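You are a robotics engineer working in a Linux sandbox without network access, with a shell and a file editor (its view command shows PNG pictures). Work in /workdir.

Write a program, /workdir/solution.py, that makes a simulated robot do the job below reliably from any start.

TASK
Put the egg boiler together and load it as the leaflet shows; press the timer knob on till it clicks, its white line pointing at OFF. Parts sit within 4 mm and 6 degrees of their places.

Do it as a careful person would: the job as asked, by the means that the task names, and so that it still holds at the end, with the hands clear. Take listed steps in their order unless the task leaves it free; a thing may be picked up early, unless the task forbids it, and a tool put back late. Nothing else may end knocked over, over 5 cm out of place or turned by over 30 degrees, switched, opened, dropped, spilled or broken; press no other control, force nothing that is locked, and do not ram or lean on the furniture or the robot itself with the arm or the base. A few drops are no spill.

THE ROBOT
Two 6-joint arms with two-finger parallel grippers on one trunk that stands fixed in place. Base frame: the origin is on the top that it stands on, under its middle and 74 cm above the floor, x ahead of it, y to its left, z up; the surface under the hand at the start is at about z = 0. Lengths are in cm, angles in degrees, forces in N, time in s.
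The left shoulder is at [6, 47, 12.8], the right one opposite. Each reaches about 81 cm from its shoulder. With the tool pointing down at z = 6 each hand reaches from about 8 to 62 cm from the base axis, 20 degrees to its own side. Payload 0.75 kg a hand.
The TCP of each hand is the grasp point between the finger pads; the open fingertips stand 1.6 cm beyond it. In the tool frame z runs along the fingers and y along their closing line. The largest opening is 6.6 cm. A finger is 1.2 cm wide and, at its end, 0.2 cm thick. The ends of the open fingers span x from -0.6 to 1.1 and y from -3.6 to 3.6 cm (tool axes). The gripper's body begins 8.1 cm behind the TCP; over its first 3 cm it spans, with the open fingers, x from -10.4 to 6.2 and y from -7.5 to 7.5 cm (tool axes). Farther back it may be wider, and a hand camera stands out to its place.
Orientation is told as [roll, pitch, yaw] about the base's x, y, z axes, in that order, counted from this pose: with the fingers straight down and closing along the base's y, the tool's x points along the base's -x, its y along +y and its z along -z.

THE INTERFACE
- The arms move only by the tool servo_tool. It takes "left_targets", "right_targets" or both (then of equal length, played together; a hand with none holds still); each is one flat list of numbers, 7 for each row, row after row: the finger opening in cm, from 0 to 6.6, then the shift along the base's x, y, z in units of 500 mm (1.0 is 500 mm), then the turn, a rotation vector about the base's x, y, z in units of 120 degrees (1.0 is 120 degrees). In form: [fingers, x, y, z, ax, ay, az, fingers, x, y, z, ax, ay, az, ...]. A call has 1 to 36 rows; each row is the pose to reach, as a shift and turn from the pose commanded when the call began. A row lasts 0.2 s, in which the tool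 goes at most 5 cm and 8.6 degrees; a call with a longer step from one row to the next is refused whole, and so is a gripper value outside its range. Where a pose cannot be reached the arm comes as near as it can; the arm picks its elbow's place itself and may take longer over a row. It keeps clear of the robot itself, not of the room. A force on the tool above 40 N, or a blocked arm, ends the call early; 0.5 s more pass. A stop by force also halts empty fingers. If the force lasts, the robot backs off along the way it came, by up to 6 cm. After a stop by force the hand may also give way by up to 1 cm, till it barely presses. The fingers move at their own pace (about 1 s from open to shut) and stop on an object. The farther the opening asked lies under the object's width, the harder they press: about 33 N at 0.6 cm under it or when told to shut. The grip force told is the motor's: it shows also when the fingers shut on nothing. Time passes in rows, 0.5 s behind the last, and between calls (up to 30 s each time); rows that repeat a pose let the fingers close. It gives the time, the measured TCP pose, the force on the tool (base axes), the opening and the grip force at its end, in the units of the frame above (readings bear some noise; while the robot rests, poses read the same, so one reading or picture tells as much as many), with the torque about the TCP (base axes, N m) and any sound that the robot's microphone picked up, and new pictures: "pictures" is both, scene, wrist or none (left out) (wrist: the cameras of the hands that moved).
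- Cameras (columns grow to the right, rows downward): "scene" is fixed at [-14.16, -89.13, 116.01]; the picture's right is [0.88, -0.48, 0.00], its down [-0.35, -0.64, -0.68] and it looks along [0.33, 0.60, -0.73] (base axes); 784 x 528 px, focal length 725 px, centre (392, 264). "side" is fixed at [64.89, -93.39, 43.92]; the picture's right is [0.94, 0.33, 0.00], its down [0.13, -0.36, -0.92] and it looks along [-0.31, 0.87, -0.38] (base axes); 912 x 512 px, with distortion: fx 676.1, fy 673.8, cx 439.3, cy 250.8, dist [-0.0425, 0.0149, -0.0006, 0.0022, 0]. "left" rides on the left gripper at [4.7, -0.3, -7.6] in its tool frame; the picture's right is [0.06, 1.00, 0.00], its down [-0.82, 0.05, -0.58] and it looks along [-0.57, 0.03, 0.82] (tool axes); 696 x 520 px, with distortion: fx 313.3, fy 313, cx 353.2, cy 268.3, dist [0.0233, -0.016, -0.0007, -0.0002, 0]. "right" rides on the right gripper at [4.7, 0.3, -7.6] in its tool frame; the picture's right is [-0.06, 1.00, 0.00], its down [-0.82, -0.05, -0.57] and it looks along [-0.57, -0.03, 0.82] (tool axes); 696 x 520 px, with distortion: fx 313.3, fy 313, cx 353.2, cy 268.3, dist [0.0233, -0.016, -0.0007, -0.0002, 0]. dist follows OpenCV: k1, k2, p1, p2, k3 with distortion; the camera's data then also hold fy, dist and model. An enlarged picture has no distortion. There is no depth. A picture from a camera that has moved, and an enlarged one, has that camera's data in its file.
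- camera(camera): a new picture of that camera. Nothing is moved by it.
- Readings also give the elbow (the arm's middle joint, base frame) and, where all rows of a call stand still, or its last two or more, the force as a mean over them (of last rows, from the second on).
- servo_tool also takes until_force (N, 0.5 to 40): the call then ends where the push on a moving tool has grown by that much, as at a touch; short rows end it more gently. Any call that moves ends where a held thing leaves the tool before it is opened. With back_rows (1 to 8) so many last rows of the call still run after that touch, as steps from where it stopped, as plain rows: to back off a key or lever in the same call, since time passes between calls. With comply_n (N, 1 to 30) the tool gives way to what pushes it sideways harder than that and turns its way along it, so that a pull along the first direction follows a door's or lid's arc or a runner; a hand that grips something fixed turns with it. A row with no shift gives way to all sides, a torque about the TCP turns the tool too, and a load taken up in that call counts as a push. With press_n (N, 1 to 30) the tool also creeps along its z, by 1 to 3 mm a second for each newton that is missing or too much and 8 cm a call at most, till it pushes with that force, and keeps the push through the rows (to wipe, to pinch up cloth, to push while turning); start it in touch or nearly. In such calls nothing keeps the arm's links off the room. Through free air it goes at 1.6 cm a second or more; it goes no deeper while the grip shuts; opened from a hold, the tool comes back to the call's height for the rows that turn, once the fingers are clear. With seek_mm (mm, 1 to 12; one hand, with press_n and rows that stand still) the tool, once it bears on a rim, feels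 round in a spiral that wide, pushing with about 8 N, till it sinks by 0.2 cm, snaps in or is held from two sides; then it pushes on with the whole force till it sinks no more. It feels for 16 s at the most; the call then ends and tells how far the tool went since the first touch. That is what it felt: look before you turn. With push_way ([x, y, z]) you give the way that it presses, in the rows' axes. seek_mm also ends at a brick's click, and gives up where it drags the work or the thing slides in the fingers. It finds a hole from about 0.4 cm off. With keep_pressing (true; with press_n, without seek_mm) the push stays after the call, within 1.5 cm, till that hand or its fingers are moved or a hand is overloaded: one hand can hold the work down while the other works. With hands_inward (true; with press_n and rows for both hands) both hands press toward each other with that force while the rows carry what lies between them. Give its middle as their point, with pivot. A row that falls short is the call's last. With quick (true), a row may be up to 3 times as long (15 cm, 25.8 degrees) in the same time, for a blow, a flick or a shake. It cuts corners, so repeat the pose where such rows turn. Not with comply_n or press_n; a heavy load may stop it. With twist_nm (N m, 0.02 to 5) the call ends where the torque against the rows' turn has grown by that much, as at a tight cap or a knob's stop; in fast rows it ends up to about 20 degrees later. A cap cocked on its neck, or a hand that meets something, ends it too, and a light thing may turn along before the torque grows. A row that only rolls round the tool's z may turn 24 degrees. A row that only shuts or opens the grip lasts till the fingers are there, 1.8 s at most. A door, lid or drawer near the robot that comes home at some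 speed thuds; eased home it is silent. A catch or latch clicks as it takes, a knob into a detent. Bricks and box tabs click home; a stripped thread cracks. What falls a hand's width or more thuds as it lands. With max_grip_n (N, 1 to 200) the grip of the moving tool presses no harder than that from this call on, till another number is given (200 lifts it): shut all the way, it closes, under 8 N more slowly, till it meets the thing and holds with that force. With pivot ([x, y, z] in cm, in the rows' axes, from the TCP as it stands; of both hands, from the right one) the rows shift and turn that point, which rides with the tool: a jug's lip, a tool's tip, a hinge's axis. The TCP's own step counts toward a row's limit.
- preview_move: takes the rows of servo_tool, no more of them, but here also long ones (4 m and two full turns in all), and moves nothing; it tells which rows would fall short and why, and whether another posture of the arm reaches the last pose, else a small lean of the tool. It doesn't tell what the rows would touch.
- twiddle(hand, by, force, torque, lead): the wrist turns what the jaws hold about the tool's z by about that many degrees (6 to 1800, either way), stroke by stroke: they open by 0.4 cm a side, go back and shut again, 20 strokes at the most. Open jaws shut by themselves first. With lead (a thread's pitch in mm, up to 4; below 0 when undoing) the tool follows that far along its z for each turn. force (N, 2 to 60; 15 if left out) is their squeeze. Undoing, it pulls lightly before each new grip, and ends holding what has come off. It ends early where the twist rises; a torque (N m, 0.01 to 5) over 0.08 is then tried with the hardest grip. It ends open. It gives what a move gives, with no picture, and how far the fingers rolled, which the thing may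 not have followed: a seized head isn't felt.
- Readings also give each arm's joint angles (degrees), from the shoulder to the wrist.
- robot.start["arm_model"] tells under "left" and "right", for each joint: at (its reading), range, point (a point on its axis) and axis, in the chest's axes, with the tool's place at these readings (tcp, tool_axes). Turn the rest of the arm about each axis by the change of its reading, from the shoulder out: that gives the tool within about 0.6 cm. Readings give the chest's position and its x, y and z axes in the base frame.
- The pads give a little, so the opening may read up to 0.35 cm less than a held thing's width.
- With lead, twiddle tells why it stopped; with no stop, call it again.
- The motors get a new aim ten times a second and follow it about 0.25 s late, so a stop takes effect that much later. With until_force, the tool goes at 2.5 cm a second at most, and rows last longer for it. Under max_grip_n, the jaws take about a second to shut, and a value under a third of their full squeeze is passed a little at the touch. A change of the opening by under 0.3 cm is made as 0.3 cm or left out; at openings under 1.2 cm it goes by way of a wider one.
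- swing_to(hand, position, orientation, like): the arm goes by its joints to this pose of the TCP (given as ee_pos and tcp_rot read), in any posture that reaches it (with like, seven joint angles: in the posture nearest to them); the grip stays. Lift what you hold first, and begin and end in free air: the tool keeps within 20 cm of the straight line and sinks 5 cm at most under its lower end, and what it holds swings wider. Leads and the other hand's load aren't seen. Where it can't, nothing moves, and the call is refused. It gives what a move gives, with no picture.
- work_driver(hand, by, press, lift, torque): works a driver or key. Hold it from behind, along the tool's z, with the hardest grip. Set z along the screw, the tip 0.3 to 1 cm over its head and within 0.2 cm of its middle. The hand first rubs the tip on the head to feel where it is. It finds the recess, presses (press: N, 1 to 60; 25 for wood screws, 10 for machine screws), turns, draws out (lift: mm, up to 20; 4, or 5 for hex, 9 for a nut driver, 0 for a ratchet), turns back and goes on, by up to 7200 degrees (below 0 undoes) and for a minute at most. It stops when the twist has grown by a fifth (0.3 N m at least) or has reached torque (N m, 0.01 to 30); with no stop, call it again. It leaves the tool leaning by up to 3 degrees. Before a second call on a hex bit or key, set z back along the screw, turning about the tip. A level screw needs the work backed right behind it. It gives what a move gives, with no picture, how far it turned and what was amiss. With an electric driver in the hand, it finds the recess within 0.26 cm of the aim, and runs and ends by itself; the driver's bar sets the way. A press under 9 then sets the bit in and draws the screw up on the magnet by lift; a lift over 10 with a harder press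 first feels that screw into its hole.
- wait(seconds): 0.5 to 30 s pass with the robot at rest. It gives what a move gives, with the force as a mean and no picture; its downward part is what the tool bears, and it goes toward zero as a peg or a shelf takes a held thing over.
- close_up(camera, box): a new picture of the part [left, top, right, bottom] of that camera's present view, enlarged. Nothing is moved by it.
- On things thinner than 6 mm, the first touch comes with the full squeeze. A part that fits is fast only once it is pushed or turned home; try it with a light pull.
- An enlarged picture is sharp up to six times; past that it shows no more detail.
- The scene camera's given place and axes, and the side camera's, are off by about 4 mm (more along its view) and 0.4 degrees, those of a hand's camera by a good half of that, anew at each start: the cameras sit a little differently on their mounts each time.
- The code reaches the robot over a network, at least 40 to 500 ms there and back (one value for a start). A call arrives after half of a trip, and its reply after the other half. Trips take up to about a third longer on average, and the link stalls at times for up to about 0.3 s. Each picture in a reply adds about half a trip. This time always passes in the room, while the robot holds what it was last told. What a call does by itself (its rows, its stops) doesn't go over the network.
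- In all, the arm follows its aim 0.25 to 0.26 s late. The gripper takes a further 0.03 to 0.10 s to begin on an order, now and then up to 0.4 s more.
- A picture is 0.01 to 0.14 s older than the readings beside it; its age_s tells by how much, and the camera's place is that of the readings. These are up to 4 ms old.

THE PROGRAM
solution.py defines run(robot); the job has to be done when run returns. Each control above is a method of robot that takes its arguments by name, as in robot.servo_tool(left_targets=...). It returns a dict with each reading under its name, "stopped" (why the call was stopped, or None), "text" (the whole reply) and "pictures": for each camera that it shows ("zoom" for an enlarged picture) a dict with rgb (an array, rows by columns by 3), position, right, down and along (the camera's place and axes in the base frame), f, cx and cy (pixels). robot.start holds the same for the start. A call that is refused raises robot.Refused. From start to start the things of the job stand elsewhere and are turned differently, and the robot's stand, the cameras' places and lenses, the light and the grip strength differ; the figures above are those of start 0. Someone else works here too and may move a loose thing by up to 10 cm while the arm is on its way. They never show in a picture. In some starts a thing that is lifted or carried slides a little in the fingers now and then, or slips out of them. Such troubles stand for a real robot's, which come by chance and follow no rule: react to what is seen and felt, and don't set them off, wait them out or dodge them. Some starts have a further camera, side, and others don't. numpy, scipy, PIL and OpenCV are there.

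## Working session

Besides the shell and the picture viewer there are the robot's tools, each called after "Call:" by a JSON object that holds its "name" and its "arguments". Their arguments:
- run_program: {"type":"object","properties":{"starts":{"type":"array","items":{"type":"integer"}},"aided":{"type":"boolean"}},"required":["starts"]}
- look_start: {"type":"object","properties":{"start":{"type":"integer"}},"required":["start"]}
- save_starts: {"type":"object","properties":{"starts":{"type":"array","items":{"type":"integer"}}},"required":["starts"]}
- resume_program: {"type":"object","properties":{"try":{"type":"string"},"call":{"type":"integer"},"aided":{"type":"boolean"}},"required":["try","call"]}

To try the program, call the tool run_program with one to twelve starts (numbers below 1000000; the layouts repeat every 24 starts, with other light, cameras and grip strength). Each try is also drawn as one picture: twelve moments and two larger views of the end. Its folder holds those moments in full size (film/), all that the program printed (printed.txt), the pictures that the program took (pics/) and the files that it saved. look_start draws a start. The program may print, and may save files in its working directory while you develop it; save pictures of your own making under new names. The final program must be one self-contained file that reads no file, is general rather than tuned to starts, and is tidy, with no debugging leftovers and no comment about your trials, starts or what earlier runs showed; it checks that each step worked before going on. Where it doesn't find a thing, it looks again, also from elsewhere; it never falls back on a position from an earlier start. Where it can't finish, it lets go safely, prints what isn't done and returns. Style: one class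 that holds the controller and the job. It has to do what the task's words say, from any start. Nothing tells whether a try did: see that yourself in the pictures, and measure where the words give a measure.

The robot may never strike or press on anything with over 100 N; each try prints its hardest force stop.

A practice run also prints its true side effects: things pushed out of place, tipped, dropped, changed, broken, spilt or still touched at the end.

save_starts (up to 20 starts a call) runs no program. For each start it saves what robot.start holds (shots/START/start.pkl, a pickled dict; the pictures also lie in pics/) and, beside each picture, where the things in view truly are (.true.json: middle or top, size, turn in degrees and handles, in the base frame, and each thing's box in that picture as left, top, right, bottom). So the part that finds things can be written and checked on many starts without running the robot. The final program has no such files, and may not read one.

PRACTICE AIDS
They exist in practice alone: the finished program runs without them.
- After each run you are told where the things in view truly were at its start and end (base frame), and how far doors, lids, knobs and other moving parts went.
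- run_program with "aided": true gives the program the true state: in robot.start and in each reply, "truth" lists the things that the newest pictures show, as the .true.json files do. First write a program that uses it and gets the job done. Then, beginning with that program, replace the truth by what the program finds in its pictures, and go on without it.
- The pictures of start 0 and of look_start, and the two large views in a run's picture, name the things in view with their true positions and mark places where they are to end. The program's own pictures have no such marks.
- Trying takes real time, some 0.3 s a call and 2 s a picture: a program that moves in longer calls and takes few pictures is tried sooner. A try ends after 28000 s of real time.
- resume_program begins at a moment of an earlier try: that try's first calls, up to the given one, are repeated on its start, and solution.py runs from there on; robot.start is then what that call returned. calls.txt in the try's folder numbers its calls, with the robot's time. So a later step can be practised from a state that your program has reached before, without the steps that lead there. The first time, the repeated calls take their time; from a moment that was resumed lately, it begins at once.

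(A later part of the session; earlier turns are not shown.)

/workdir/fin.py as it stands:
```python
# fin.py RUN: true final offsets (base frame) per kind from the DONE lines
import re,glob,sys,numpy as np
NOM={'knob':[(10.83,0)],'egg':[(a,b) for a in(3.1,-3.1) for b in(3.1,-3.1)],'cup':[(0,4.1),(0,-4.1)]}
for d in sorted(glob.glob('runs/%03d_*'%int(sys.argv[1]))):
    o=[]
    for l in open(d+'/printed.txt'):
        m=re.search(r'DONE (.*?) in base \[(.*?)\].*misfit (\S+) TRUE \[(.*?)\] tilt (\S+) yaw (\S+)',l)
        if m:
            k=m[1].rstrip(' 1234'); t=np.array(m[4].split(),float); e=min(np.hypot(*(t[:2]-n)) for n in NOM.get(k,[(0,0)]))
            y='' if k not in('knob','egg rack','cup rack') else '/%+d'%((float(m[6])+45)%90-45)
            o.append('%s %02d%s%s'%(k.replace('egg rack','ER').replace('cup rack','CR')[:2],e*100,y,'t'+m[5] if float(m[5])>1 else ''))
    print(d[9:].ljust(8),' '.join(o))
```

```bash
cd /workdir; sed -n 760,1060p core.py
```

```text
        """Take in a reply's readings. What the arm's model misses fades as the arm moves on."""
        self.reading = reply
        self.listen(reply)
        for hand in HANDS:
            q = self.read_joints(hand)
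            travel = norm(q - self.joints[hand])
            self.joints[hand] = q
            if travel > .3 * DEG:
                kept = .9 * np.exp(-travel / (60 * DEG))
                self.local[hand] = rigid(kept * self.local[hand][:3, 3], kept * turn_of(self.local[hand]))
                self.cov[self.slot[hand]] *= kept
                self.cov[:, self.slot[hand]] *= kept
                self.loosen(hand, .2 * DEG * np.sqrt(1 - kept ** 2), .1 * np.sqrt(1 - kept ** 2))

    def follow(self, hand, path, rest=1, **options):
        """Drive through joint readings, one a row. Each joint's aim leads it by its sag and its play,
        which makes up for weight and friction. Tells whether the arm got through."""
        last, slack, aims = self.joints[hand], self.slack[hand], []
        origin = last + slack
        for q in path:
            going = np.abs(q - last) > .04 * DEG
            slack, last = np.where(going, np.sign(q - last) * self.play, slack), np.where(going, q, last)
            aims.append(last + slack)
        poses = self.chain(hand, np.array([origin] + aims + aims[-1:] * rest) + self.sag)[-1]
        while len(poses) > 1:
            turns = turn_of(poses[1:37] @ inv(poses[0]))
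            count = int(np.cumprod(norm(turns) < 150 * DEG).sum())
            rows = np.c_[np.full(count, self.opening[hand]), (poses[1:count + 1, :3, 3] - poses[0, :3, 3]) / 50,
                         turns[:count] / (120 * DEG)]
            self.note(self.robot.servo_tool(**{hand + "_targets": rows.ravel().tolist()}, **options))
            poses = poses[count:]
            if self.reading["stopped"] or norm((self.chain(hand, self.joints[hand])[-1] - poses[0])[:3, 3]) > 4:
                self.slack[hand] = np.zeros(6)
                return False
        self.slack[hand] = np.clip(aims[-1] - self.joints[hand], -self.play, self.play)
        return True

    def paced(self, hand, waypoints, pace):
        """Rows along a line of joint waypoints, at most `pace` cm apart and eased at both ends."""
        line = np.concatenate([np.linspace(a, b, 12, endpoint=False) for a, b in zip(waypoints, waypoints[1:])]
                              + [waypoints[-1:]])
        poses = self.chain(hand, line)[-1]
        length = np.r_[0, np.cumsum(np.maximum.reduce([
            norm(np.diff(poses[:, :3, 3], axis=0)) / pace, norm(turn_of(poses[1:] @ inv(poses[:-1]))) / (7 * DEG),
            np.abs(np.diff(line, axis=0)).max(1) / (9 * DEG)]) + 1e-9)]
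        count = int(length[-1]) + (3 if length[-1] > 1 else 1)
        speed = np.minimum(1, np.minimum(np.arange(1, count + 1), np.arange(count, 0, -1)) / 3 + .1)
        marks = np.cumsum(speed) / speed.sum() * length[-1]
        return np.transpose([np.interp(marks, length, column) for column in line.T])

    def straight(self, hand, start, end):
        """Joint waypoints along a straight line of the tool."""
        share = np.linspace(0, 1, 7)[:, None]
        poses = rigid(turn=share * turn_of(end @ inv(start))) @ start
        poses[:, :3, 3] = start[:3, 3] + share * (end - start)[:3, 3]
        return self.solve(hand, poses)

    def viewpoint(self, hand, target, span, slant=0., swing=0.):
        """The tool pose that shows the target from `span` away in the part of the picture that the
        fingers leave free, as near as may be to this slant from upright and swing from the arm's heading."""
        heading = np.arctan2(*(target - self.shoulder[hand])[1::-1])
        slants, swings = (a.ravel() for a in np.meshgrid(np.arange(0, 76, 5) * DEG, np.arange(-90, 91, 15) * DEG))
        poses = (rigid(target) @ about(2, heading + swings) @ about(1, np.pi - slants) @ along(2, -span)
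                 @ about(1, 15 * DEG) @ rigid(-self.local[hand + " camera"][:3, 3]))
        cost = self.strain(hand, poses) + 3 * np.abs(slants - slant) + np.abs(swings - swing)
        return poses[cost.argmin()]

    def clearance(self, points, ignore=()):
        """The distance from points to the nearest thing that stands on the table, up to 3 cm."""
        x, y, z = np.moveaxis(points, -1, 0)
        gap = np.minimum(3, np.maximum(.8 * (55.5 + .72 * z - x), np.abs(y) - 30))  # the leaflet's room
        gap = np.minimum(gap, np.hypot(x, y) - 7)  # the trunk
        for shoulder in self.shoulder.values():
            span = norm(points[..., :2] - shoulder[:2])
            gap = np.minimum(gap, np.minimum(span - 4.5, np.maximum(span - 6.6, z - 8.2)))
        for name in self.known():
            model = SHAPES[kind_of(name)]
            if name not in ignore and not self.carried(name):
                near = norm(points - self.middle(name)) < model["radius"] + 3
                if near.any():
                    local, own = moved(inv(self.pose(name)), points[near]), 3
                    for body in model["solids"]:
                        if body["kind"] != "mark":
                            own = (np.maximum(own, -distance(body, local)) if body["kind"] == "hole"
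                                   else np.minimum(own, distance(body, local)))
                    gap[near] = np.minimum(gap[near], own)
        return gap

    def room(self, poses, opening, ignore=()):
        """The gripper's clearance at these tool poses. Only its fingertips may come near the boards."""
        cloud = gripper_cloud(opening)
        points = moved(poses, cloud)
        floor = np.interp(cloud[:, 2], (-3, 0, 1.6), (2.4, .3, -.5))
        return np.minimum(self.clearance(points, ignore), points[..., 2] - floor).min(-1)

    def held(self, hand):
        return next((name for name in self.known() if self.parent[name] == hand), None)

    def raised(self, hand, poses, lifts):
        """Joint readings for these poses when lifted, drawn in as far as the arm's reach needs."""
        poses = along(2, lifts) @ poses
        wrist = moved(poses, np.array([[0, 0, -self.links[2]]]))[:, 0] - self.shoulder[hand]
        return np.clip(self.solve(hand, rigid(-wrist * np.maximum(1 - 58 / norm(wrist), 0)[:, None]) @ poses),
                       *self.limits.T)

    def way(self, hand, T):
        """Joint waypoints to a pose that rise as far as is needed to clear everything, also what may have
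        been moved unseen."""
        ends, load, best = np.array([self.pose(hand), T]), self.held(hand), (-np.inf, None)
        other = moved(self.pose(other_of(hand)), np.array([(0, 0, -4), (-2, 0, -11), (0, 0, -20)]))
        for lifts in sorted(((a, b) for a in (0, 3, 7, 12, 20) for b in (0, 3, 7, 12, 20)), key=sum):
            waypoints = np.array([self.joints[hand], *self.raised(hand, ends, lifts)[np.array(lifts) > 0], self.solve(hand, T)])
            line = np.r_[waypoints[:1], self.paced(hand, waypoints, 1.5)]
            poses = self.chain(hand, line + self.offset[hand])[-1] @ self.local[hand]
            points, gaps = moved(poses, gripper_cloud(self.opening[hand])), self.room(poses, self.opening[hand])
            if load:
                carried = moved(poses @ self.local[load], SHAPES[kind_of(load)]["hull"])
                points, gaps = np.hstack([points, carried]), np.minimum(gaps, self.clearance(carried).min(1))
            gaps = np.minimum(gaps, norm(points[:, ::5, None] - other).min((1, 2)) - 8)
            from_ends, lowest = poses[:, None, :3, 3] - ends[:, :3, 3], points[..., 2].min(1)
            wanted = np.minimum(2, (np.minimum(gaps[[0, -1]], 1) - .2 + .25 * norm(from_ends)).min(1))
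            floor = np.minimum(11, (lowest[[0, -1]] - .5 + .5 * norm(from_ends[..., :2])).min(1))
            spare = min((gaps - wanted).min(), (lowest - floor).min() / 4)
            if spare > best[0] + .05:
                best = spare, waypoints
            if spare >= 0:
                break
        return best[1]

    def drive(self, hand, waypoints, pace, rest=1):
        through = self.follow(hand, self.paced(hand, waypoints, pace), rest)
        if self.reading["stopped"]:
            raise Setback(f"the {hand} arm was stopped: {self.reading['stopped']}")
        return through

    def travel(self, hand, T, pace=4):
        """Go to a pose by the joints; an arm that falls short on the way sets out again from there."""
        for _ in range(3):
            if self.drive(hand, self.way(hand, T), pace, 2):
                break

    def glide(self, hand, T, tolerance=.12, tries=5, pace=1.2):
        """Go a short way straight to a pose, and correct what is left until the tool is within the tolerance.
        Gives up, with False, where the tool comes to bear on something."""
        if self.miss(hand, T) > 7:
            raise Setback(f"the {hand} hand is not where it should be")
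        for _ in range(tries):
            if self.miss(hand, T) > tolerance:
                self.drive(hand, self.straight(hand, self.pose(hand), T), pace)
                if self.reading[hand + "_force"][2] > 11 and self.pose(hand)[2, 3] > T[2, 3] + .1:
                    return False
        return True

    def miss(self, hand, T):
        """How far the fingers, or the middle of what they hold, are from where they would be at T."""
        load, now = self.held(hand), self.pose(hand)
        point = self.local[load][:, 3] if load else np.array([0, 0, 1, 1])
        return max(norm(((now - T) @ point)[:3] * (1, 1, .6)), 3 * norm(turn_of(inv(T) @ now)))

    def fingers(self, hand, opening, force=200):
        self.opening[hand] = opening
        self.follow(hand, [self.joints[hand]], rest=2, max_grip_n=force)
        return self.reading[hand + "_gripper_width"]

    def park(self, hand):
        side = np.sign(self.shoulder[hand][1])
        T = rigid(self.shoulder[hand] + (20, -4 * side, 15)) @ about(2, -.2 * side) @ about(1, np.pi)
        if self.miss(hand, T) > 3:
            self.travel(hand, T)

    # ------------------------------------------------------------ planning

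    def places(self, name):
        """The free places for the part. The one that it is at comes first, then the farthest from the
        arm, which would be hard to fill later."""
        support, places = SEATS[kind_of(name)]
        at = {n: self.pose(n)[:3, 3] for n in self.known() if kind_of(n) == kind_of(name)}
        side = np.sign(sum(point[1] for n, point in at.items() if n not in self.done))
        shoulder = self.shoulder["left" if side > 0 else "right"]
        return sorted((p for p in moved(self.pose(support), np.array(places, float))
                       if all(norm(p - point) > 2 for n, point in at.items() if n != name)),
                      key=lambda p: (norm(p - at.get(name, 0)) > 2, -norm(p - shoulder)))

    def drift(self, kind, place):
        """How far the play of the parts under it has carried a place aside."""
        base = self.pose("base")
        offsets = moved(inv(base), place[None])[:, :2] - np.array(SEATS[kind][1])[:, :2]
        return base[:3, :2] @ offsets[norm(offsets).argmin()]

    def seats(self, name, place):
        """The poses in which the part may end at that place."""
        turns = SHAPES[kind_of(name)]["turns"] or 36
        poses = self.pose("base") @ about(2, np.arange(turns) * 2 * np.pi / turns)
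        poses[:, :3, 3] = place
        return poses

    def stops(self, name):
        """Poses in which the part can be set down to be gripped anew: an egg leaning in a hole of its
        rack, the knob turned round where it stands or before the base, where both hands reach it."""
        T, turns = self.pose(name), about(2, np.arange(0, 360, 20) * DEG)
        if kind_of(name) == "egg":
            leans = DEG * np.array([25, 45, 65, 90])
            leans = leans[(leans < max(lean_of(T) - 15 * DEG, 26 * DEG)) | (lean_of(T) > 75 * DEG)]
            tilted = along(0, -.5 * np.sin(1.75 * leans)) @ about(1, -leans) @ about(2, -np.arctan2(T[2, 1], T[2, 0]))
            return (rigid(self.places(name))[:, None, None] @ turns[:, None] @ tilted).reshape(-1, 4, 4)
        spots = [T[:3, 3]]
        if name == "knob":
            front = self.pose("base")[:3, 3] + [(-18, 0, 0), (-18, 4, 0), (-18, -4, 0)]
            spots += list(front[self.clearance(front + (0, 0, 1.5), [name]) > 2.5])
        return (rigid(spots)[:, None] @ turns).reshape(-1, 4, 4)

    def grasps(self, name, T):
        """Tool poses in the frame of a part that rests at T, and how much each is disliked. The fingers close
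        on the level; so they may take a lying egg askew or by its ends."""
        grip = GRIPS[kind_of(name)]
        frame = along(2, grip.z)
        if kind_of(name) == "egg":
            frame = inv(T) @ rigid((T @ frame)[:3, 3]) @ about(2, np.arctan2(T[1, 2], T[0, 2]))
        leans = np.linspace(-1, 1, 25)
        swing, lean, side = (a.ravel() for a in np.meshgrid(
            np.arange(0, 360, 10) * DEG, leans * (1 + np.abs(leans)) / 2 * grip.lean * DEG, np.unique([grip.r, -grip.r])))
        poses = frame @ about(2, swing) @ along(1, side) @ about(1, np.pi - lean) @ rigid((-.35, 0, grip.reach - 1.6))
        skew = np.abs(poses[:, 2, 1])
        dislike = 12 * np.minimum(skew, .55) ** 2
        for tried in self.tried:
            apart = norm(turn_of(T @ poses @ inv(tried))) / .4 + norm((T @ poses - tried)[:, :3, 3]) / 4
            dislike += 3 * np.exp(-apart ** 2)
        keep = (skew < .55) | (skew > .93)
        return poses[keep], dislike[keep]

    def awkwardness(self, hand, poses, above, behind):
        """The cost of gripping or letting go at these poses, and of the ways there from above and behind."""
        ways = sum(self.strain(hand, way, True) for way in (along(2, above) @ poses, poses @ along(2, -behind)))
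        return self.strain(hand, poses) + .3 * ways + lean_of(poses @ about(1, np.pi)) ** 2 / 2 + 15 * poses[..., 2, 1] ** 2

    def crowding(self, hand, name, T, opening):
        """The cost of a tool pose's nearness to other things, also on the ways there from behind and from
        above, and to the zone round the arm's foot that the robot keeps out of."""
        key = hand, opening, (T * 50).round().astype(int).tobytes()
        if key not in self.gaps:
            points = moved(self.chain(hand, self.solve(hand, T))[-1], gripper_cloud(6.6)) - self.shoulder[hand] * (1, 1, 0)
            gap = (norm(np.maximum(np.abs(points) - (3.2, 2.4, 3.9), 0)).min() - 8.3) / 1.3
            if gap > -.1:
                gap = min(gap, self.room(T @ along(2, [0, -2, -5]), opening, [name]).min())
            if gap > -.1:
                gap = min(gap, self.room(along(2, [0, 1.2, 2.4, 3.6]) @ T, GRIPS[kind_of(name)].width, [name]).min())
            self.gaps[key] = 4 * max(1 - gap, 0) ** 2 + 15 * max(.1 - gap, 0) if gap > -.1 else np.inf
        return self.gaps[key]

    def plans(self, name, T, goals, hands=HANDS, limit=20):
        """Yields (cost, hand, index of the goal, grasp) that take the part from T to a goal, the best first.
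        Without T the part is in the hand already."""
        grip, ready = GRIPS[kind_of(name)], []
        grasps, dislike = (inv(self.local[name])[None], 0) if T is None else self.grasps(name, T)
        places = goals[:, None] @ grasps
        cost = np.array([dislike + self.awkwardness(hand, places, grip.above, 4)
                         + (0 if T is None else self.awkwardness(hand, T @ grasps, 3, 6)) for hand in hands])
        for h, goal, grasp in zip(*np.unravel_index(np.argsort(cost, axis=None)[:(cost < limit).sum()], cost.shape)):
            total = cost[h, goal, grasp]
            while ready and ready[0][0] <= total:
                *best, index = heapq.heappop(ready)
                yield *best, grasps[index]
            if T is not None:
                total += self.crowding(hands[h], name, T @ grasps[grasp], grip.come)
            if total < limit:
                total += self.crowding(hands[h], name, places[goal, grasp], grip.go)
            if total < limit:
                heapq.heappush(ready, (total, hands[h], goal, grasp))
        yield from ((*best, grasps[index]) for *best, index in sorted(ready))

    def deepened(self, name, hand, grasp, goal):
        """The grasp pushed on as far as there is room, so that it still holds if the part slides a little."""
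        grip = GRIPS[kind_of(name)]
        depths = np.linspace(0, grip.deeper, 7)
        grasps = grasp @ along(2, depths)
        costs = [max(self.crowding(hand, name, self.pose(name) @ deeper, grip.come),
                     self.crowding(hand, name, goal @ deeper, grip.go)) for deeper in grasps]
        return grasps[np.argmin(costs - 6 * depths)]

    def route(self, name):
        """The next move for the part: (hand, grasp, stop), with no stop where it goes straight to its seat."""
        seats, stops, self.gaps, weighed = self.seats(name, self.places(name)[0]), self.stops(name), {}, {}
        (least, hand, k, grasp), stop = next(self.plans(name, self.pose(name), seats), (np.inf, None, 0, None)), None
        for cost, first_hand, j, first_grasp in self.plans(name, self.pose(name), stops) if least > 4 else ():
            if cost + 3 > least or np.isfinite(list(weighed.values())).sum() > 7:
                break
            if j not in weighed:
                onward = self.seats(name, stops[j, :3, 3]) if kind_of(name) == "egg" else seats
                weighed[j] = next(self.plans(name, stops[j], onward, limit=14), (np.inf,))[0]
                if cost + weighed[j] + 2 < least:
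                    least, hand, grasp, stop = cost + weighed[j] + 2, first_hand, first_grasp, stops[j]
        if not hand:
            raise Setback(f"no grasp brings the {name} to its place")
        return hand, self.deepened(name, hand, grasp, seats[k] if stop is None else stop), stop

    # ------------------------------------------------------------ the job

    def scan(self, camera):
        """Track the loose parts in a whole picture, and search it for those that are missing."""
        view = self.picture(camera)
        for name in sorted(PARTS, key=lambda n: (n not in self.local, "rack" not in n)):
```

```bash
cd /workdir; sed -n 1060,1370p core.py; cat dev.py
```

```text
        for name in sorted(PARTS, key=lambda n: (n not in self.local, "rack" not in n)):
            if name not in self.local:
                if name != "dish" or "base" in self.local:  # the base's bare floor looks like the dish
                    self.discover(view, name)
            elif name in self.known() and not self.parent[name] and self.shown(view, name) > .9:
                before = self.snapshot()
                seen = self.look(camera, name) if kind_of(name) == "egg" else self.track(view, name)
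                if seen is False and not self.discover(view, name):
                    self.restore(before)

    def survey(self):
        """Look the table over with both hands, which also calibrates them; each time from other sides."""
        turn, self.surveys = (0, 30, -30)[self.surveys % 3], self.surveys + 1
        for hand in HANDS:
            self.park(hand)
        for hand in HANDS:
            side = np.sign(self.shoulder[hand][1])
            for x, y, slant, swing in ((37, 0, 25, 15), (27, 22, 5, 0), (23, 38, 0, 45), (46, 36, 15, -45),
                                       (44, 16, 25, 0), (50, 2, 35, -45)):
                self.travel(hand, self.viewpoint(hand, np.array([x, y * side, 0]), 38, (slant + abs(turn) / 2) * DEG,
                                                 (swing + turn) * side * DEG))
                if y == 0 and not turn:
                    self.find_fingers(hand)
                self.scan(hand)
            self.park(hand)

    def locate(self, name):
        """Find a part anew: from above its last place and from two sides, then all over the table."""
        if name in self.known():
            near = self.middle(name)
            hand = min(HANDS, key=lambda h: norm(self.pose(h)[:3, 3] - near) + norm(self.shoulder[h] - near))
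            near[2] = min(near[2], 6 * (norm(near[:2] - self.middle("base")[:2]) < 12))
            self.forget(name)
            for slant, swing in ((10, 0), (30, 45), (30, -45)):
                self.travel(hand, self.viewpoint(hand, near, 38, slant * DEG, swing * DEG))
                if self.discover(self.picture(hand), name):
                    return
        self.survey()
        if name not in self.local:
            raise Setback(f"the {name} is nowhere to be seen")

    def watch(self, like, *names):
        """Track parts like this one, and what they are to rest on, with both hands' cameras. Gives
        those that one of them shows."""
        support, seen = SEATS[kind_of(like)][0], set()
        names = list(dict.fromkeys(("base", support, *names)))
        self.unsettle(support, .01 if support == "base" else .06)
        for hand in HANDS:
            view = self.picture(hand, self.hull(*names))
            seen |= {name for name in names if view and self.track(view, name)}
        return seen

    def look_out(self, hand, target, span, slant):
        T = self.viewpoint(hand, target + (0, 0, 2), span, slant * DEG)
        if self.miss(hand, T) > 4:
            self.travel(hand, T)

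    def stand_by(self, hand, name, goal):
        """Have the other hand watch the boiler, or keep out of the way if this one's goal is on its side."""
        support, places = SEATS[kind_of(name)]
        middle = moved(self.pose(support), np.array(places, float)).mean(0)
        if (goal[1, 3] - middle[1]) * np.sign(self.shoulder[hand][1]) > -7:
            self.look_out(other_of(hand), middle, 36, 55)
        else:
            self.park(other_of(hand))

    def approach(self, name):
        """Bring a hand before the part, planning anew until a close look bears the plan out."""
        for _ in range(5):
            hand, grasp, stop = self.route(name)
            self.hand, planned = hand, self.pose(name)
            self.tried.append(planned @ grasp)
            self.stand_by(hand, name, planned)
            self.travel(hand, planned @ grasp @ along(2, -6))
            self.unsettle(name, .1)
            if not self.look(hand, name):
                self.locate(name)
            elif norm(turn_of(inv(planned) @ self.pose(name))) < 8 * DEG and norm((planned - self.pose(name))[:3, 3]) < 1.5:
                return hand, grasp, stop
            else:
                self.tried.pop()
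        raise Setback(f"the {name} is not seen from close by")

    def gripping(self, hand, name):
        over = self.reading[hand + "_gripper_width"] - GRIPS[kind_of(name)].width
        return -.6 < over < (1.7 if kind_of(name) == "egg" else .6)

    def pick(self, name, hand, grasp):
        """Take the part up with this grasp and learn how it lies in the fingers."""
        grip = GRIPS[kind_of(name)]
        self.opening[hand] = grip.come
        self.begun.add(name)
        self.glide(hand, self.pose(name) @ grasp @ along(2, -2.5), .25)
        self.unsettle(name, .05)
        if not self.look(hand, name):
            raise Setback(f"the {name} is not where it was")
        self.glide(hand, self.pose(name) @ grasp)
        if self.miss(hand, self.pose(name) @ grasp) > .5:
            raise Setback(f"the hand does not get to the {name}")
        self.fingers(hand, 0, grip.force)
        if not self.gripping(hand, name):
            raise Setback(f"the fingers missed the {name}")
        T = self.source = self.pose(name)
        T = self.pose(hand) @ along(1, -(inv(self.pose(hand)) @ T @ grasp)[1, 3]) @ inv(self.pose(hand)) @ T
        self.put(name, T, hand, (1.5 if name == "knob" else 3) * DEG, .15, grasp[:3, 3])
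        self.votes.pop(name, None)
        if not self.fast(name):
            self.glide(hand, along(2, 3) @ self.pose(hand), 1)
        self.look(hand, name)

    def place(self, name, hand, stop):
        """Carry the held part to its seat, or to a stop on the way there, and let go of it."""
        kind, self.gaps = kind_of(name), {}
        grip, support, place = GRIPS[kind], SEATS[kind][0], self.places(name)[0]
        if stop is None:  # the part's own play makes up for some of its place's drift
            goals = self.seats(name, place - self.drift(kind, place) * (0 if kind == "egg" else .4))
        else:
            goals = stop[None]
        plan = next(self.plans(name, None, along(2, .3) @ goals, [hand]), None)
        if not plan:
            raise Setback(f"the {name} cannot be brought to its place")
        seat, pressed = inv(self.pose(support)) @ goals[plan[2]], name == "knob" and stop is None
        hover, tolerance = (0, .07) if kind in ("egg", "knob") else (.15, .15)

        def aim(height, aside=(0, 0)):
            return rigid((*aside, height)) @ self.pose(support) @ seat @ inv(self.local[name])

        def check():
            """Tells how far the part's highest corner is over its place."""
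            self.unsettle(name, .05)
            seen = self.watch(name, name)
            if name not in seen or not self.gripping(hand, name):
                raise Setback(f"the {name} is not seen in the fingers")
            if not seen & {"base", support}:
                raise Setback("the boiler is not where it was")
            return (self.hull(name) - moved(self.pose(support) @ seat, SHAPES[kind]["hull"]))[:, 2].max()

        def lower(aside):
            free = self.glide(hand, aim(grip.enters + 1), .3, 1, .6)
            check()
            if not (free and self.glide(hand, aim(grip.enters, aside), .1, 5, .6)):
                raise Setback(f"something is in the way of the {name}")
            self.glide(hand, aim(max(hover, .1), aside), 0, 1, .6)
            if pressed:
                self.press(hand, 6)
            return check() < .45 + hover + .1 * (kind == "egg")

        if not self.fast(name):
            self.travel(hand, aim(grip.above), 3)
            self.stand_by(hand, name, goals[plan[2]])
            check()
            if not any(lower(aside) for aside in PROBES):
                raise Setback(f"the {name} does not go in")
        self.glide(hand, aim(hover), tolerance, 2 if hover else 4, .6)
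        self.put(name, self.pose(support) @ seat, support, 2 * DEG, (.2, .2, .1))
        if kind == "egg":
            self.put(name, self.pose(name), support, (.1, .1, .01), .06 if stop is None else .3, (0, 0, -.65))
            self.votes[name] = 6. * (AXES @ self.pose(name)[:3, 2] < .9)
        self.let_go(hand, max(grip.go, self.reading[hand + "_gripper_width"] + .5))
        if pressed and not self.clicked:
            self.press_home(hand)

    def press(self, hand, force):
        """Push down with this force, and ease off again."""
        for push in (force, 1):
            self.follow(hand, [self.joints[hand]] * 12, press_n=push, push_way=[0, 0, -1])

    def press_home(self, hand):
        """Press on the knob's top with the shut fingers until it clicks."""
        self.fingers(hand, 0)
        tips = moved(self.pose(hand), np.array(FINGER[0][:4:2]))
        T = rigid(self.pose("knob")[:3, 3] + (0, 0, 1.8) - tips[tips[:, 2].argmin()]) @ self.pose(hand)
        self.glide(hand, along(2, 1) @ T, .15)
        self.glide(hand, along(2, .2) @ T, .15, 2, .6)
        for force in (20, 30, 30):
            self.press(hand, force)
            if self.clicked:
                break
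        self.glide(hand, along(2, 3) @ T, 1)
        self.opening[hand] = 6.6

    def fast(self, name):
        """Whether this is the knob and has clicked on, so that it may be turned but not lifted."""
        return name == "knob" and self.clicked

    def let_go(self, hand, opening):
        self.fingers(hand, min(opening, 6.6))
        self.glide(hand, self.pose(hand) @ along(2, -4), 1, 2)
        self.opening[hand] = 6.6

    def put_back(self, hand):
        """After a setback, set down what is still held where it came from, and draw the hand back."""
        name = self.held(hand)
        if name and self.gripping(hand, name) and not self.fast(name):
            self.glide(hand, along(2, 3) @ self.pose(hand), 1, 1)
            self.stand_by(hand, name, self.source)
            self.travel(hand, along(2, 3) @ self.source @ inv(self.local[name]), 3)
            self.glide(hand, along(2, .2) @ self.source @ inv(self.local[name]), .2, 2, .6)
        if name:
            self.put_loose(name, self.pose(name))
        if self.opening[hand] < 6.6:
            self.let_go(hand, GRIPS[kind_of(name)].come if name else self.reading[hand + "_gripper_width"] + 2)

    def move(self, name):
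        """Bring the part to its place, or a step nearer to it, and see where it has come to rest."""
        hand, grasp, stop = self.approach(name)
        self.pick(name, hand, grasp)
        self.place(name, hand, stop)
        self.review(name, hand)

    def review(self, name, hand):
        """Look at the boiler and the parts of this kind on it, from further sides if one doesn't show."""
        names = [n for n in self.known() if kind_of(n) == kind_of(name) and self.parent[n]]
        for other in names:
            if other != name:
                self.loosen(other, (.03, .03, 0), .01, (0, 0, -.65))
        unseen, target = ["base", *names], np.mean([self.pose(n)[:3, 3] for n in names or ["base"]], 0)
        for span, slant in ((28, 30), (34, 55), (32, 5)):
            if unseen:
                self.look_out(hand, target, span, slant)
                seen = self.watch(name, *names)
                unseen = [n for n in unseen if n not in seen]
        for other in unseen:
            self.locate(other)

    def recover(self, name):
        """After a setback, free the hand and see where the part, the boiler and its top layer are."""
        self.put_back(self.hand)
        if "base" not in self.local:
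            self.locate("base")
        self.locate(name)
        self.review(name, self.hand)
        beneath = self.beneath(kind_of(name))
        if beneath and beneath[-1] != SEATS[kind_of(name)][0]:
            self.done -= set(beneath)
            for other in beneath:
                self.unsettle(other, .3)
            self.review(beneath[-1], self.hand)

    def beneath(self, kind):
        """The parts put in last before this kind, with their rack, while they can still be got at."""
        before = kind_of(PARTS[PARTS.index(parts_of(kind)[0]) - 1])
        covered = any(self.parent.get(name) not in (None, *HANDS) for name in parts_of(kind))
        if before == "base" or covered and kind not in ("egg", "cup"):
            return []
        return [SEATS[before][0]] * (before in ("egg", "cup")) + parts_of(before)

    def misfit(self, name):
        """How far the part is from its place, on what it rests on and on the base, where 1 is the 4 mm
        or 6 degrees that are allowed. A rack's holes count too."""
        if name not in self.known() or self.parent[name] in (None, *HANDS) or name == "knob" and not self.clicked:
            return np.inf
        kind, T, place = kind_of(name), self.pose(name), self.places(name)[0]
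        seats = self.seats(name, place)
        turn = norm(turn_of(inv(T) @ seats)).min() if SHAPES[kind]["turns"] else lean_of(inv(seats[0]) @ T)
        off = self.middle(name) - moved(seats[0], SHAPES[kind]["middle"][None])[0]
        offs = [off] + [off + self.drift(kind, place)] * (kind != "egg")
        if "rack" in name:
            load = name.split()[0]
            offs += [self.drift(load, hole) for hole in moved(T, np.array(SEATS[load][1]))]
        return max(norm(np.array(offs)).max() / .4, turn / (6 * DEG))

    def install(self, kind):
        """Seat all the parts of one kind, and again what has come out of place under them. The margin
        asked for shrinks with each further try. Eggs that lie come first, while there is room to raise them."""
        names, troubled, self.tried, surveys = parts_of(kind), None, [], self.surveys
        while True:
            for other in [] if troubled else self.beneath(kind):
                if self.misfit(other) > (1.3 if other == "ring" else 1):
                    self.install(kind_of(other))
                self.done.add(other)
            self.done -= set(names)
            self.done |= {n for n in names if self.misfit(n) < min(.55 + .1 * self.tries[n], .9)}
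            left = [n for n in names if n not in self.done]
            if not troubled and not left:
                return
            name = troubled or max(left, key=lambda n: 99 if n not in self.known() else
                                   50 * (lean_of(self.pose(n)) > .3) - norm(self.middle(n) - self.middle("base")))
            self.tries[name] += 1
            if self.tries[name] > 12 or name not in self.known() and self.surveys > surveys + 2:
                self.done.discard(name)
                raise Setback(f"the {name} could not be seated")
            try:
                if troubled or name not in self.known():
                    self.recover(name)
                else:
                    self.move(name)
                troubled = None
            except Exception as setback:
                print(f"Trying again: {setback}.")
                troubled = name

    def assemble(self):
        for kind in SEATS:
            if not any(kind_of(name) == kind for name in self.done):
                self.install(kind)

    def run(self):
        for step in (self.survey, self.assemble, lambda: self.put_back(self.hand), *(partial(self.park, h) for h in HANDS)):
            try:
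                step()
            except Exception as setback:
                print(f"Stopping: {setback}.")
        left = [name for name in PARTS[1:] if name not in self.done]
        print("Not in place: " + ", ".join(left) + "." if left else "The egg boiler is put together and loaded.")


def run(robot):
    EggBoilerJob(robot).run()
import sys, os, pickle, time, traceback
sys.path.insert(0,'/workdir')
from core import *
import core
np.set_printoptions(suppress=True,precision=2,linewidth=170)
NAMES={'egg boiler base':'base','water dish':'dish','red egg rack':'egg rack','white cup rack':'cup rack','poaching cup':'cup','timer knob':'knob','steam ring':'ring','boiler lid':'lid','white egg':'egg'}
def truth_mid(t):
    return np.array(t['centre'],float)
class Rec:
    """records replies (pictures by index) so that a run can be replayed offline"""
    def __init__(s,robot): s._r=robot; s.start=robot.start; s.Refused=robot.Refused; s.calls=[]; s.nz=0; s.truth=robot.start.get('truth'); s.t={}; s.alltruth={}
    def __getattr__(s,k):
        f=getattr(s._r,k)
        def g(**kw):
            t=time.time(); r=f(**kw); s.t[k]=s.t.get(k,0)+time.time()-t
            d={a:b for a,b in r.items() if a!='pictures'}; d['pictures']={a:{x:y for x,y in p.items() if x!='rgb'} for a,p in r.get('pictures',{}).items()}
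            if 'zoom' in d['pictures']: d['nz']=s.nz; s.nz+=1
            if r.get('truth'): s.truth=r['truth']; s.alltruth.update({(t['name'],tuple(np.round(t['centre']))):t for t in s.truth})
            s.calls.append((k,kw,d)); return r
        return g
class Dev(EggBoilerJob):
    depth=0; fits=None; keep=True
    def __init__(s,robot):
        s.fits=[]; super().__init__(robot)
    def log(s,*a): print('[%d z%d]'%(len(s.robot.calls)+getattr(s.robot,'base',0),s.robot.nz-1),*a)
    def state(s): return dict(more=dict(begun=set(s.begun),done=set(s.done)),snap=s.snapshot(),joints=dict(s.joints),reading={k:v for k,v in s.reading.items() if k not in('pictures','text','arm_model')})
    def err(s,name):
        if not s.robot.truth or name not in s.local or name in HANDS: return ''
        m=s.middle(name); c=[t for t in s.robot.truth if NAMES.get(t['name'])==kind_of(name)]
        if not c: return 'no truth'
        t=min(c,key=lambda t:norm(truth_mid(t)-m)); T=s.pose(name); tilt=np.degrees(np.arccos(np.clip(T[2,2],-1,1)))
        if name=='cup rack': m=moved(T,np.array([[0,0,2.3]]))[0]
        if name=='knob': m=moved(T,np.array([[0,0,.9]]))[0]
        if name=='base': m=moved(T,np.array([[2.5,0,3.9]]))[0]
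        if kind_of(name)=='cup': m=moved(T,np.array([[0,0,1.4]]))[0]
        o='err %s tilt %.1f/%s'%(m-truth_mid(t),tilt,t['tilt']); n=SHAPES[kind_of(name)]['turns']
        if n: p=360/n; o+=' yaw %.1f'%((np.degrees(np.arctan2(T[1,0],T[0,0]))-(t['yaw']-90)+p/2)%p-p/2)
        return o
    def picture(s,*a,**k):
        v=super().picture(*a,**k)
        if v: v['nz']=s.robot.nz-1
        return v
    def fit(s,view,name,*a,**k):
        r=super().fit(view,name,*a,**k); s.sup=r; s.sups=getattr(s,"sups",[])+[None if r is None else round(float(r),2)]
        return r
    def rec(s,op,view,name,pre,res,**k):
        if s.keep:
            pre['snap']=pre['snap'][:3]+({k:v.astype(np.float32) for k,v in pre['snap'][3].items()},pre['snap'][4])
            s.fits.append(dict(op=op,view={a:b for a,b in view.items() if a not in('image',)},name=name,pre=pre,post=s.snapshot()[:3],res=res,sups=s.sups,truth=s.robot.truth,**k))
    def track(s,view,name):
        pre=s.state(); s.sups=[]; r=super().track(view,name)
        if r is not None: s.log('track',view['frame'][:5]+str(view['nz']),name,r,s.sups,s.err(name)); s.rec('track',view,name,pre,r)
        return r
    def find(s,view,name,*a,**k):
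        pre=s.state(); s.sups=[]; r=super().find(view,name,*a,**k)
        if r or s.sups and max(x or 0 for x in s.sups)>.3: s.log('find',view['frame'][:5]+str(view['nz']),name,r,s.sups,s.err(name))
        s.rec('find',view,name,pre,r,args=a)
        return r
    def find_fingers(s,hand):
        T=s.local[hand+' camera']; r=super().find_fingers(hand); D=s.local[hand+' camera']
        s.log('fingers',hand,r,round(s.sup,2),D[:3,3]-T[:3,3],np.degrees(turn_of(D@inv(T)))); return r
    def rel(s,name,ref='base'):
        D=inv(s.pose(ref))@s.pose(name); return '%s in %s %s turn %s'%(name,ref,D[:3,3],np.degrees(turn_of(D)) if SHAPES[kind_of(name)]['turns'] else D[:2,2]*57.3)
    def follow(s,hand,path,*a,**k):
        r=super().follow(hand,path,*a,**k); extra=[l for l in s.reading['text'].split('\n') if l and not l.startswith(('left_','right_','chest','clock','truth','left j','right j','stops so far'))]
        if not r or extra: s.log('FOLLOW',r,extra)
        return r
    def glide(s,hand,T,*a,**k):
        s.misses=[]; r=super().glide(hand,T,*a,**k); D=T@inv(s.pose(hand))
        s.log('glide',a,np.array([m for m,p in zip(s.misses,[None]+s.misses) if m!=p]),'left',(T-s.pose(hand))[:3,3],np.degrees(turn_of(D)),'F',s.reading[hand+'_force']); return r
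    def miss(s,hand,T):
        r=super().miss(hand,T); s.misses=getattr(s,'misses',[])+[r]; return r
    def travel(s,hand,T,*a,**k):
        t=s.reading['clock']; t0=time.process_time(); r=super().travel(hand,T,*a,**k); s.log('travel',hand,T[:3,3],'q',np.degrees(s.joints[hand]).round(),'miss',(T-s.pose(hand))[:3,3],'%.1fs cpu %.1f'%(s.reading['clock']-t,time.process_time()-t0)); return r
    def fingers(s,hand,*a,**k):
        r=super().fingers(hand,*a,**k); s.log('fingers',a,r,s.reading[hand+'_finger_force']); return r
    def route(s,name):
        r=super().route(name); A=s.pose(name)@r[1]; s.grasp=r[1]; s.log('ROUTE',name,r[0],'z',A[:3,2],'y',A[:3,1],'stop' if r[2] is not None else '',s.middle(name)); return r
    def look(s,camera,*names,**k):
        r=super().look(camera,*names,**k); n=names[-1]
        if n in s.local and s.parent[n] in HANDS:
            D=s.local[n]@s.grasp; s.log('  in hand: shift',D[:3,3],'turn',np.degrees(turn_of(D)),'|',s.rel(n))
        elif n in s.local and s.parent[n]: s.log('  placed:',s.rel(n))
        return r
    def survey(s):
        super().survey()
        for n in PARTS:
            if n not in s.local: s.log('MISSING',n)
    def watch(s,like,*names):
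        r=super().watch(like,*names)
        for n in names:
            if s.parent[n] in HANDS:
                D=s.local[n]@s.grasp; s.log('  in hand: shift',D[:3,3],'turn',np.degrees(turn_of(D)),'|',s.rel(n),s.true(n))
            else: s.log('  placed:',s.rel(n),'misfit %.2f'%s.misfit(n),s.true(n))
        return r
    def true(s,n):
        t=s.robot.truth
        if not t: return ''
        s.base_t=next((x for x in t if x['name']=='egg boiler base'),getattr(s,'base_t',None)); c=[x for x in t if NAMES.get(x['name'])==kind_of(n)]
        if not c or not s.base_t: return ''
        x=min(c,key=lambda x:norm(truth_mid(x)-s.middle(n))); B=rigid(s.base_t['centre'])@about(2,(s.base_t['yaw']-90)*DEG)@rigid((-2.5,0,-3.9))
        return 'TRUE %s tilt %s yaw %s'%(moved(inv(B),truth_mid(x)[None])[0],x['tilt'],(x['yaw']-s.base_t['yaw']+180)%360-180)
    def locate(s,name): s.log('LOCATE',name); return super().locate(name)
    def guard(s,f,*a):
        try: return f(*a)
        except Exception as e:
            if type(e) is not RuntimeError: print('Error',traceback.format_exc())
            raise
    def move(s,name): s.log('MOVE',name); return s.guard(super().move,name)
    def recover(s,name): s.log('RECOVER',name); return s.guard(super().recover,name)
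    def assemble(s): return s.guard(super().assemble)
    def press(s,hand,force):
        super().press(hand,force); s.log('PRESS',force,s.clicked,s.robot.calls[-2][2][hand+'_force'])
    def install(s,name):
        d={k:v for k,v in s.__dict__.items() if k not in('robot','fits')}; d['reading']={k:v for k,v in s.reading.items() if k!='pictures'}
        n=len(s.robot.calls)+s.robot.base
        if CK: pickle.dump(d,open('ck_%d.pkl'%n,'wb'))
        s.log('INSTALL',name,'call',n,'clock',s.reading['clock']); r=super().install(name)
        for m in s.known():
            if kind_of(m)==name: s.log('DONE',s.rel(m),'misfit %.2f'%s.misfit(m),s.true(m))
CK=True
def go(robot,cls=Dev,main=None,resume=None):
    rec=Rec(robot); t=time.time(); rec.base=0
    if resume:
        import glob
        d='/workdir/runs/'+resume[0]; job=cls.__new__(cls); job.__dict__.update(pickle.load(open(d+'/ck_%d.pkl'%resume[1],'rb'))); job.robot=rec; job.fits=[]; job.__dict__.setdefault('tries',Counter()); rec.base=resume[1]
        rec.start=pickle.load(open(d+'/rec.pkl','rb'))['start']; job.note(robot.start) if 'left_ee_pos' in robot.start else 0
        main=main or cls.run; job.survey=lambda:job.__dict__.pop("survey")
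    else: job=cls(rec)
    try: (main or cls.run)(job)
    except Exception: traceback.print_exc(file=sys.stdout)
    print('offsets',{h:np.degrees(job.offset[h]) for h in HANDS})
    st=rec.start
    pickle.dump(dict(start=st,calls=rec.calls,fits=job.fits,end=job.state()),open('rec.pkl','wb'))
    print('real %.0f s'%(time.time()-t),{k:round(v) for k,v in rec.t.items()})
    print(' '*2000)
```

```bash
cd /workdir; python3 fin.py 023 2>&1 | cut -c1-260; for s in 9 41 15 16 29; do echo "== $s"; grep -E "PRESS|Trying|FOLLOW|Stopping|Error" runs/023_start$s/printed.txt | cut -c1-200 | head -30; done
```

```text
start0   kn 02/+1 di 10 ER 10/+0 eg 20 eg 19 eg 19 eg 20 ri 10 CR 10/+0 cu 00 cu 14 li 20
start15  kn 15/+0 di 15 ER 09/+0 eg 10 eg 13 eg 20 eg 21 ri 15 CR 15/+0 cu 24 cu 15 li 25
start16  kn 02/+4 di 10 ER 15/+0 eg 10 eg 18 eg 18 eg 12 ri 09 CR 10/+0 cu 06 cu 56t16 li 11
start18  kn 06/+1 di 04 ER 06/+0 eg 05 eg 11 eg 11t2 eg 05 ri 04 CR 16/-1 cu 13 cu 05 li 16
start21  kn 02/+0 di 10 ER 14/+0 eg 14 eg 14 eg 14t2 eg 14 ri 10 CR 14/+1 cu 20 cu 14 li 22
start27  kn 02/+2 di 00 ER 10/+0 eg 22t3 eg 28 eg 10t2 eg 19 ri 14 CR 00/+1 cu 14 cu 14 li 10
start29  kn 03/-3 di 12 ER 20/+1 eg 17 eg 19 eg 20 eg 22 ri 10 CR 10/+1 cu 09 cu 25 li 10
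start30  kn 12/+0 di 12 ER 19/+0 eg 26 eg 20 eg 21t3 eg 17 ri 19 CR 17/+0 cu 32 cu 21 li 26
start32  kn 06/+2 di 10 ER 06/+0 eg 04 eg 10t3 eg 16 eg 18 ri 04 CR 10/+0 cu 06 cu 16 li 06
start34  kn 14/+2 di 06 ER 11/+0
start41  
start9   
== 9
Trying again: something is in the way of the knob.
[67 z40] FOLLOW False []
[91 z49] FOLLOW False ['stopped in row 7 (right hand): the force on the tool passed its limit at 40 N (the readings are from after the stop); the commanded pose is now the measured one']
Trying again: the right arm was stopped: stopped in row 7 (right hand): the force on the tool passed its limit at 40 N (the readings are from after the stop); the commanded pose is now the measured on
[117 z58] FOLLOW False ['stopped in row 5 (right hand): the force on the tool passed its limit at 40 N (the readings are from after the stop); the commanded pose is now the measured one']
Trying again: the right arm was stopped: stopped in row 5 (right hand): the force on the tool passed its limit at 40 N (the readings are from after the stop); the commanded pose is now the measured on
[141 z67] FOLLOW False ['stopped in row 4 (right hand): the force on the tool passed its limit at 40 N (the readings are from after the stop); the commanded pose is now the measured one']
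Trying again: the right arm was stopped: stopped in row 4 (right hand): the force on the tool passed its limit at 40 N (the readings are from after the stop); the commanded pose is now the measured on
[169 z76] FOLLOW False ['stopped in row 5 (right hand): the force on the tool passed its limit at 46 N (the readings are from after the stop); the commanded pose is now the measured one']
Trying again: the right arm was stopped: stopped in row 5 (right hand): the force on the tool passed its limit at 46 N (the readings are from after the stop); the commanded pose is now the measured on
Trying again: the knob is not seen in the fingers.
[198 z85] FOLLOW False []
Stopping: the knob could not be seated.
== 41
[73 z39] PRESS 6 False [9.3, 5.8, 9.5]
[88 z41] PRESS 20 False [3.4, -0.2, 22.5]
[90 z41] PRESS 30 False [5.9, -1.1, 34.5]
[92 z41] PRESS 30 False [5.0, -1.2, 33.9]
[122 z50] PRESS 6 False [-2.9, -4.3, 8.9]
[136 z52] PRESS 20 False [3.6, 4.1, 19.6]
[138 z52] PRESS 30 False [1.8, -0.3, 32.5]
[140 z52] PRESS 30 False [-7.3, -6.7, 31.6]
[194 z72] PRESS 6 False [4.4, 1.7, 9.8]
[204 z76] PRESS 6 False [3.3, 1.8, 10.6]
[220 z78] PRESS 20 False [3.3, -0.8, 21.6]
[222 z78] PRESS 30 False [-0.5, -6.2, 32.9]
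[224 z78] PRESS 30 False [4.1, -0.2, 32.4]
[249 z87] PRESS 6 False [2.3, -0.6, 10.6]
[259 z91] PRESS 6 False [0.5, -2.7, 8.2]
[273 z93] PRESS 20 False [0.4, -3.7, 20.7]
[274 z93] FOLLOW True ['heard: snap']
[275 z93] PRESS 30 True [7.6, 3.3, 23.2]
[276 z93] FOLLOW False []
Trying again: the right hand is not where it should be.
Trying again: the right hand is not where it should be.
Trying again: the right hand is not where it should be.
Trying again: the right hand is not where it should be.
Stopping: the knob could not be seated.
== 15
[73 z37] PRESS 6 False [-0.1, -1.1, 7.8]
[83 z39] PRESS 20 False [-0.2, -0.3, 21.7]
[85 z39] PRESS 30 False [-3.6, -6.3, 32.5]
[87 z39] PRESS 30 False [-1.9, -5.8, 33.3]
[114 z48] PRESS 6 False [2.1, -5.2, 9.1]
[124 z50] PRESS 20 False [0.2, 3.3, 22.4]
[126 z50] PRESS 30 False [-1.9, 5.7, 33.4]
[128 z50] PRESS 30 False [-1.3, 3.3, 33.5]
[157 z59] PRESS 6 False [1.2, 1.3, 8.9]
[169 z63] PRESS 6 False [0.5, 0.9, 9.5]
[183 z65] PRESS 20 False [1.0, -2.6, 23.2]
[185 z65] PRESS 30 False [-3.1, -7.5, 33.7]
[187 z65] PRESS 30 False [-2.0, -4.8, 34.2]
[215 z74] PRESS 6 False [2.1, -5.8, 9.6]
[229 z76] PRESS 20 False [-2.6, 2.4, 21.9]
[231 z76] PRESS 30 False [-3.7, 2.9, 33.8]
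[233 z76] PRESS 30 False [-4.6, 4.0, 34.0]
[260 z85] PRESS 6 False [-2.1, -3.7, 7.4]
[274 z87] PRESS 20 False [-3.2, -6.3, 21.9]
[276 z87] PRESS 30 False [-3.7, -7.8, 32.4]
[278 z87] PRESS 30 False [-2.9, -6.7, 33.7]
[307 z96] PRESS 6 False [-1.5, 3.6, 10.4]
[321 z98] PRESS 20 False [-4.1, 7.2, 22.3]
[322 z98] FOLLOW False ['stopped in row 13 (left hand): the force on the tool passed its limit at 40 N (the readings are from after the stop); the commanded pose is now the measured one']
[323 z98] PRESS 30 False [0.2, 0.2, -0.3]
[324 z98] FOLLOW True ['heard: snap']
[325 z98] PRESS 30 True [-4.2, 10.0, 32.9]
[326 z98] FOLLOW False []
Trying again: the fingers missed the egg 3.
== 16
[73 z35] PRESS 6 False [-0.7, 3.0, 9.1]
[88 z37] PRESS 20 False [-4.1, -3.6, 21.6]
[89 z37] FOLLOW True ['heard: snap']
[90 z37] PRESS 30 True [-6.0, -9.5, 33.7]
Trying again: the egg 4 cannot be brought to its place.
[462 z178] FOLLOW False ['stopped in row 4 (right hand): the held thing left the tool; the commanded pose is now the measured one']
Trying again: the right arm was stopped: stopped in row 4 (right hand): the held thing left the tool; the commanded pose is now the measured one.
[468 z178] FOLLOW False []
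== 29
[69 z38] PRESS 6 False [0.7, 1.0, 10.5]
[79 z42] PRESS 6 False [1.8, 5.1, 9.8]
[93 z44] PRESS 20 False [-0.5, -2.4, 22.9]
[95 z44] PRESS 30 False [-1.6, -4.8, 33.5]
[97 z44] PRESS 30 False [-1.2, -5.3, 35.0]
[128 z53] PRESS 6 False [-0.2, 2.2, 10.2]
[142 z55] PRESS 20 False [0.3, 2.5, 21.8]
[143 z55] FOLLOW True ['heard: snap']
[144 z55] PRESS 30 True [-2.7, 6.0, 33.5]
```

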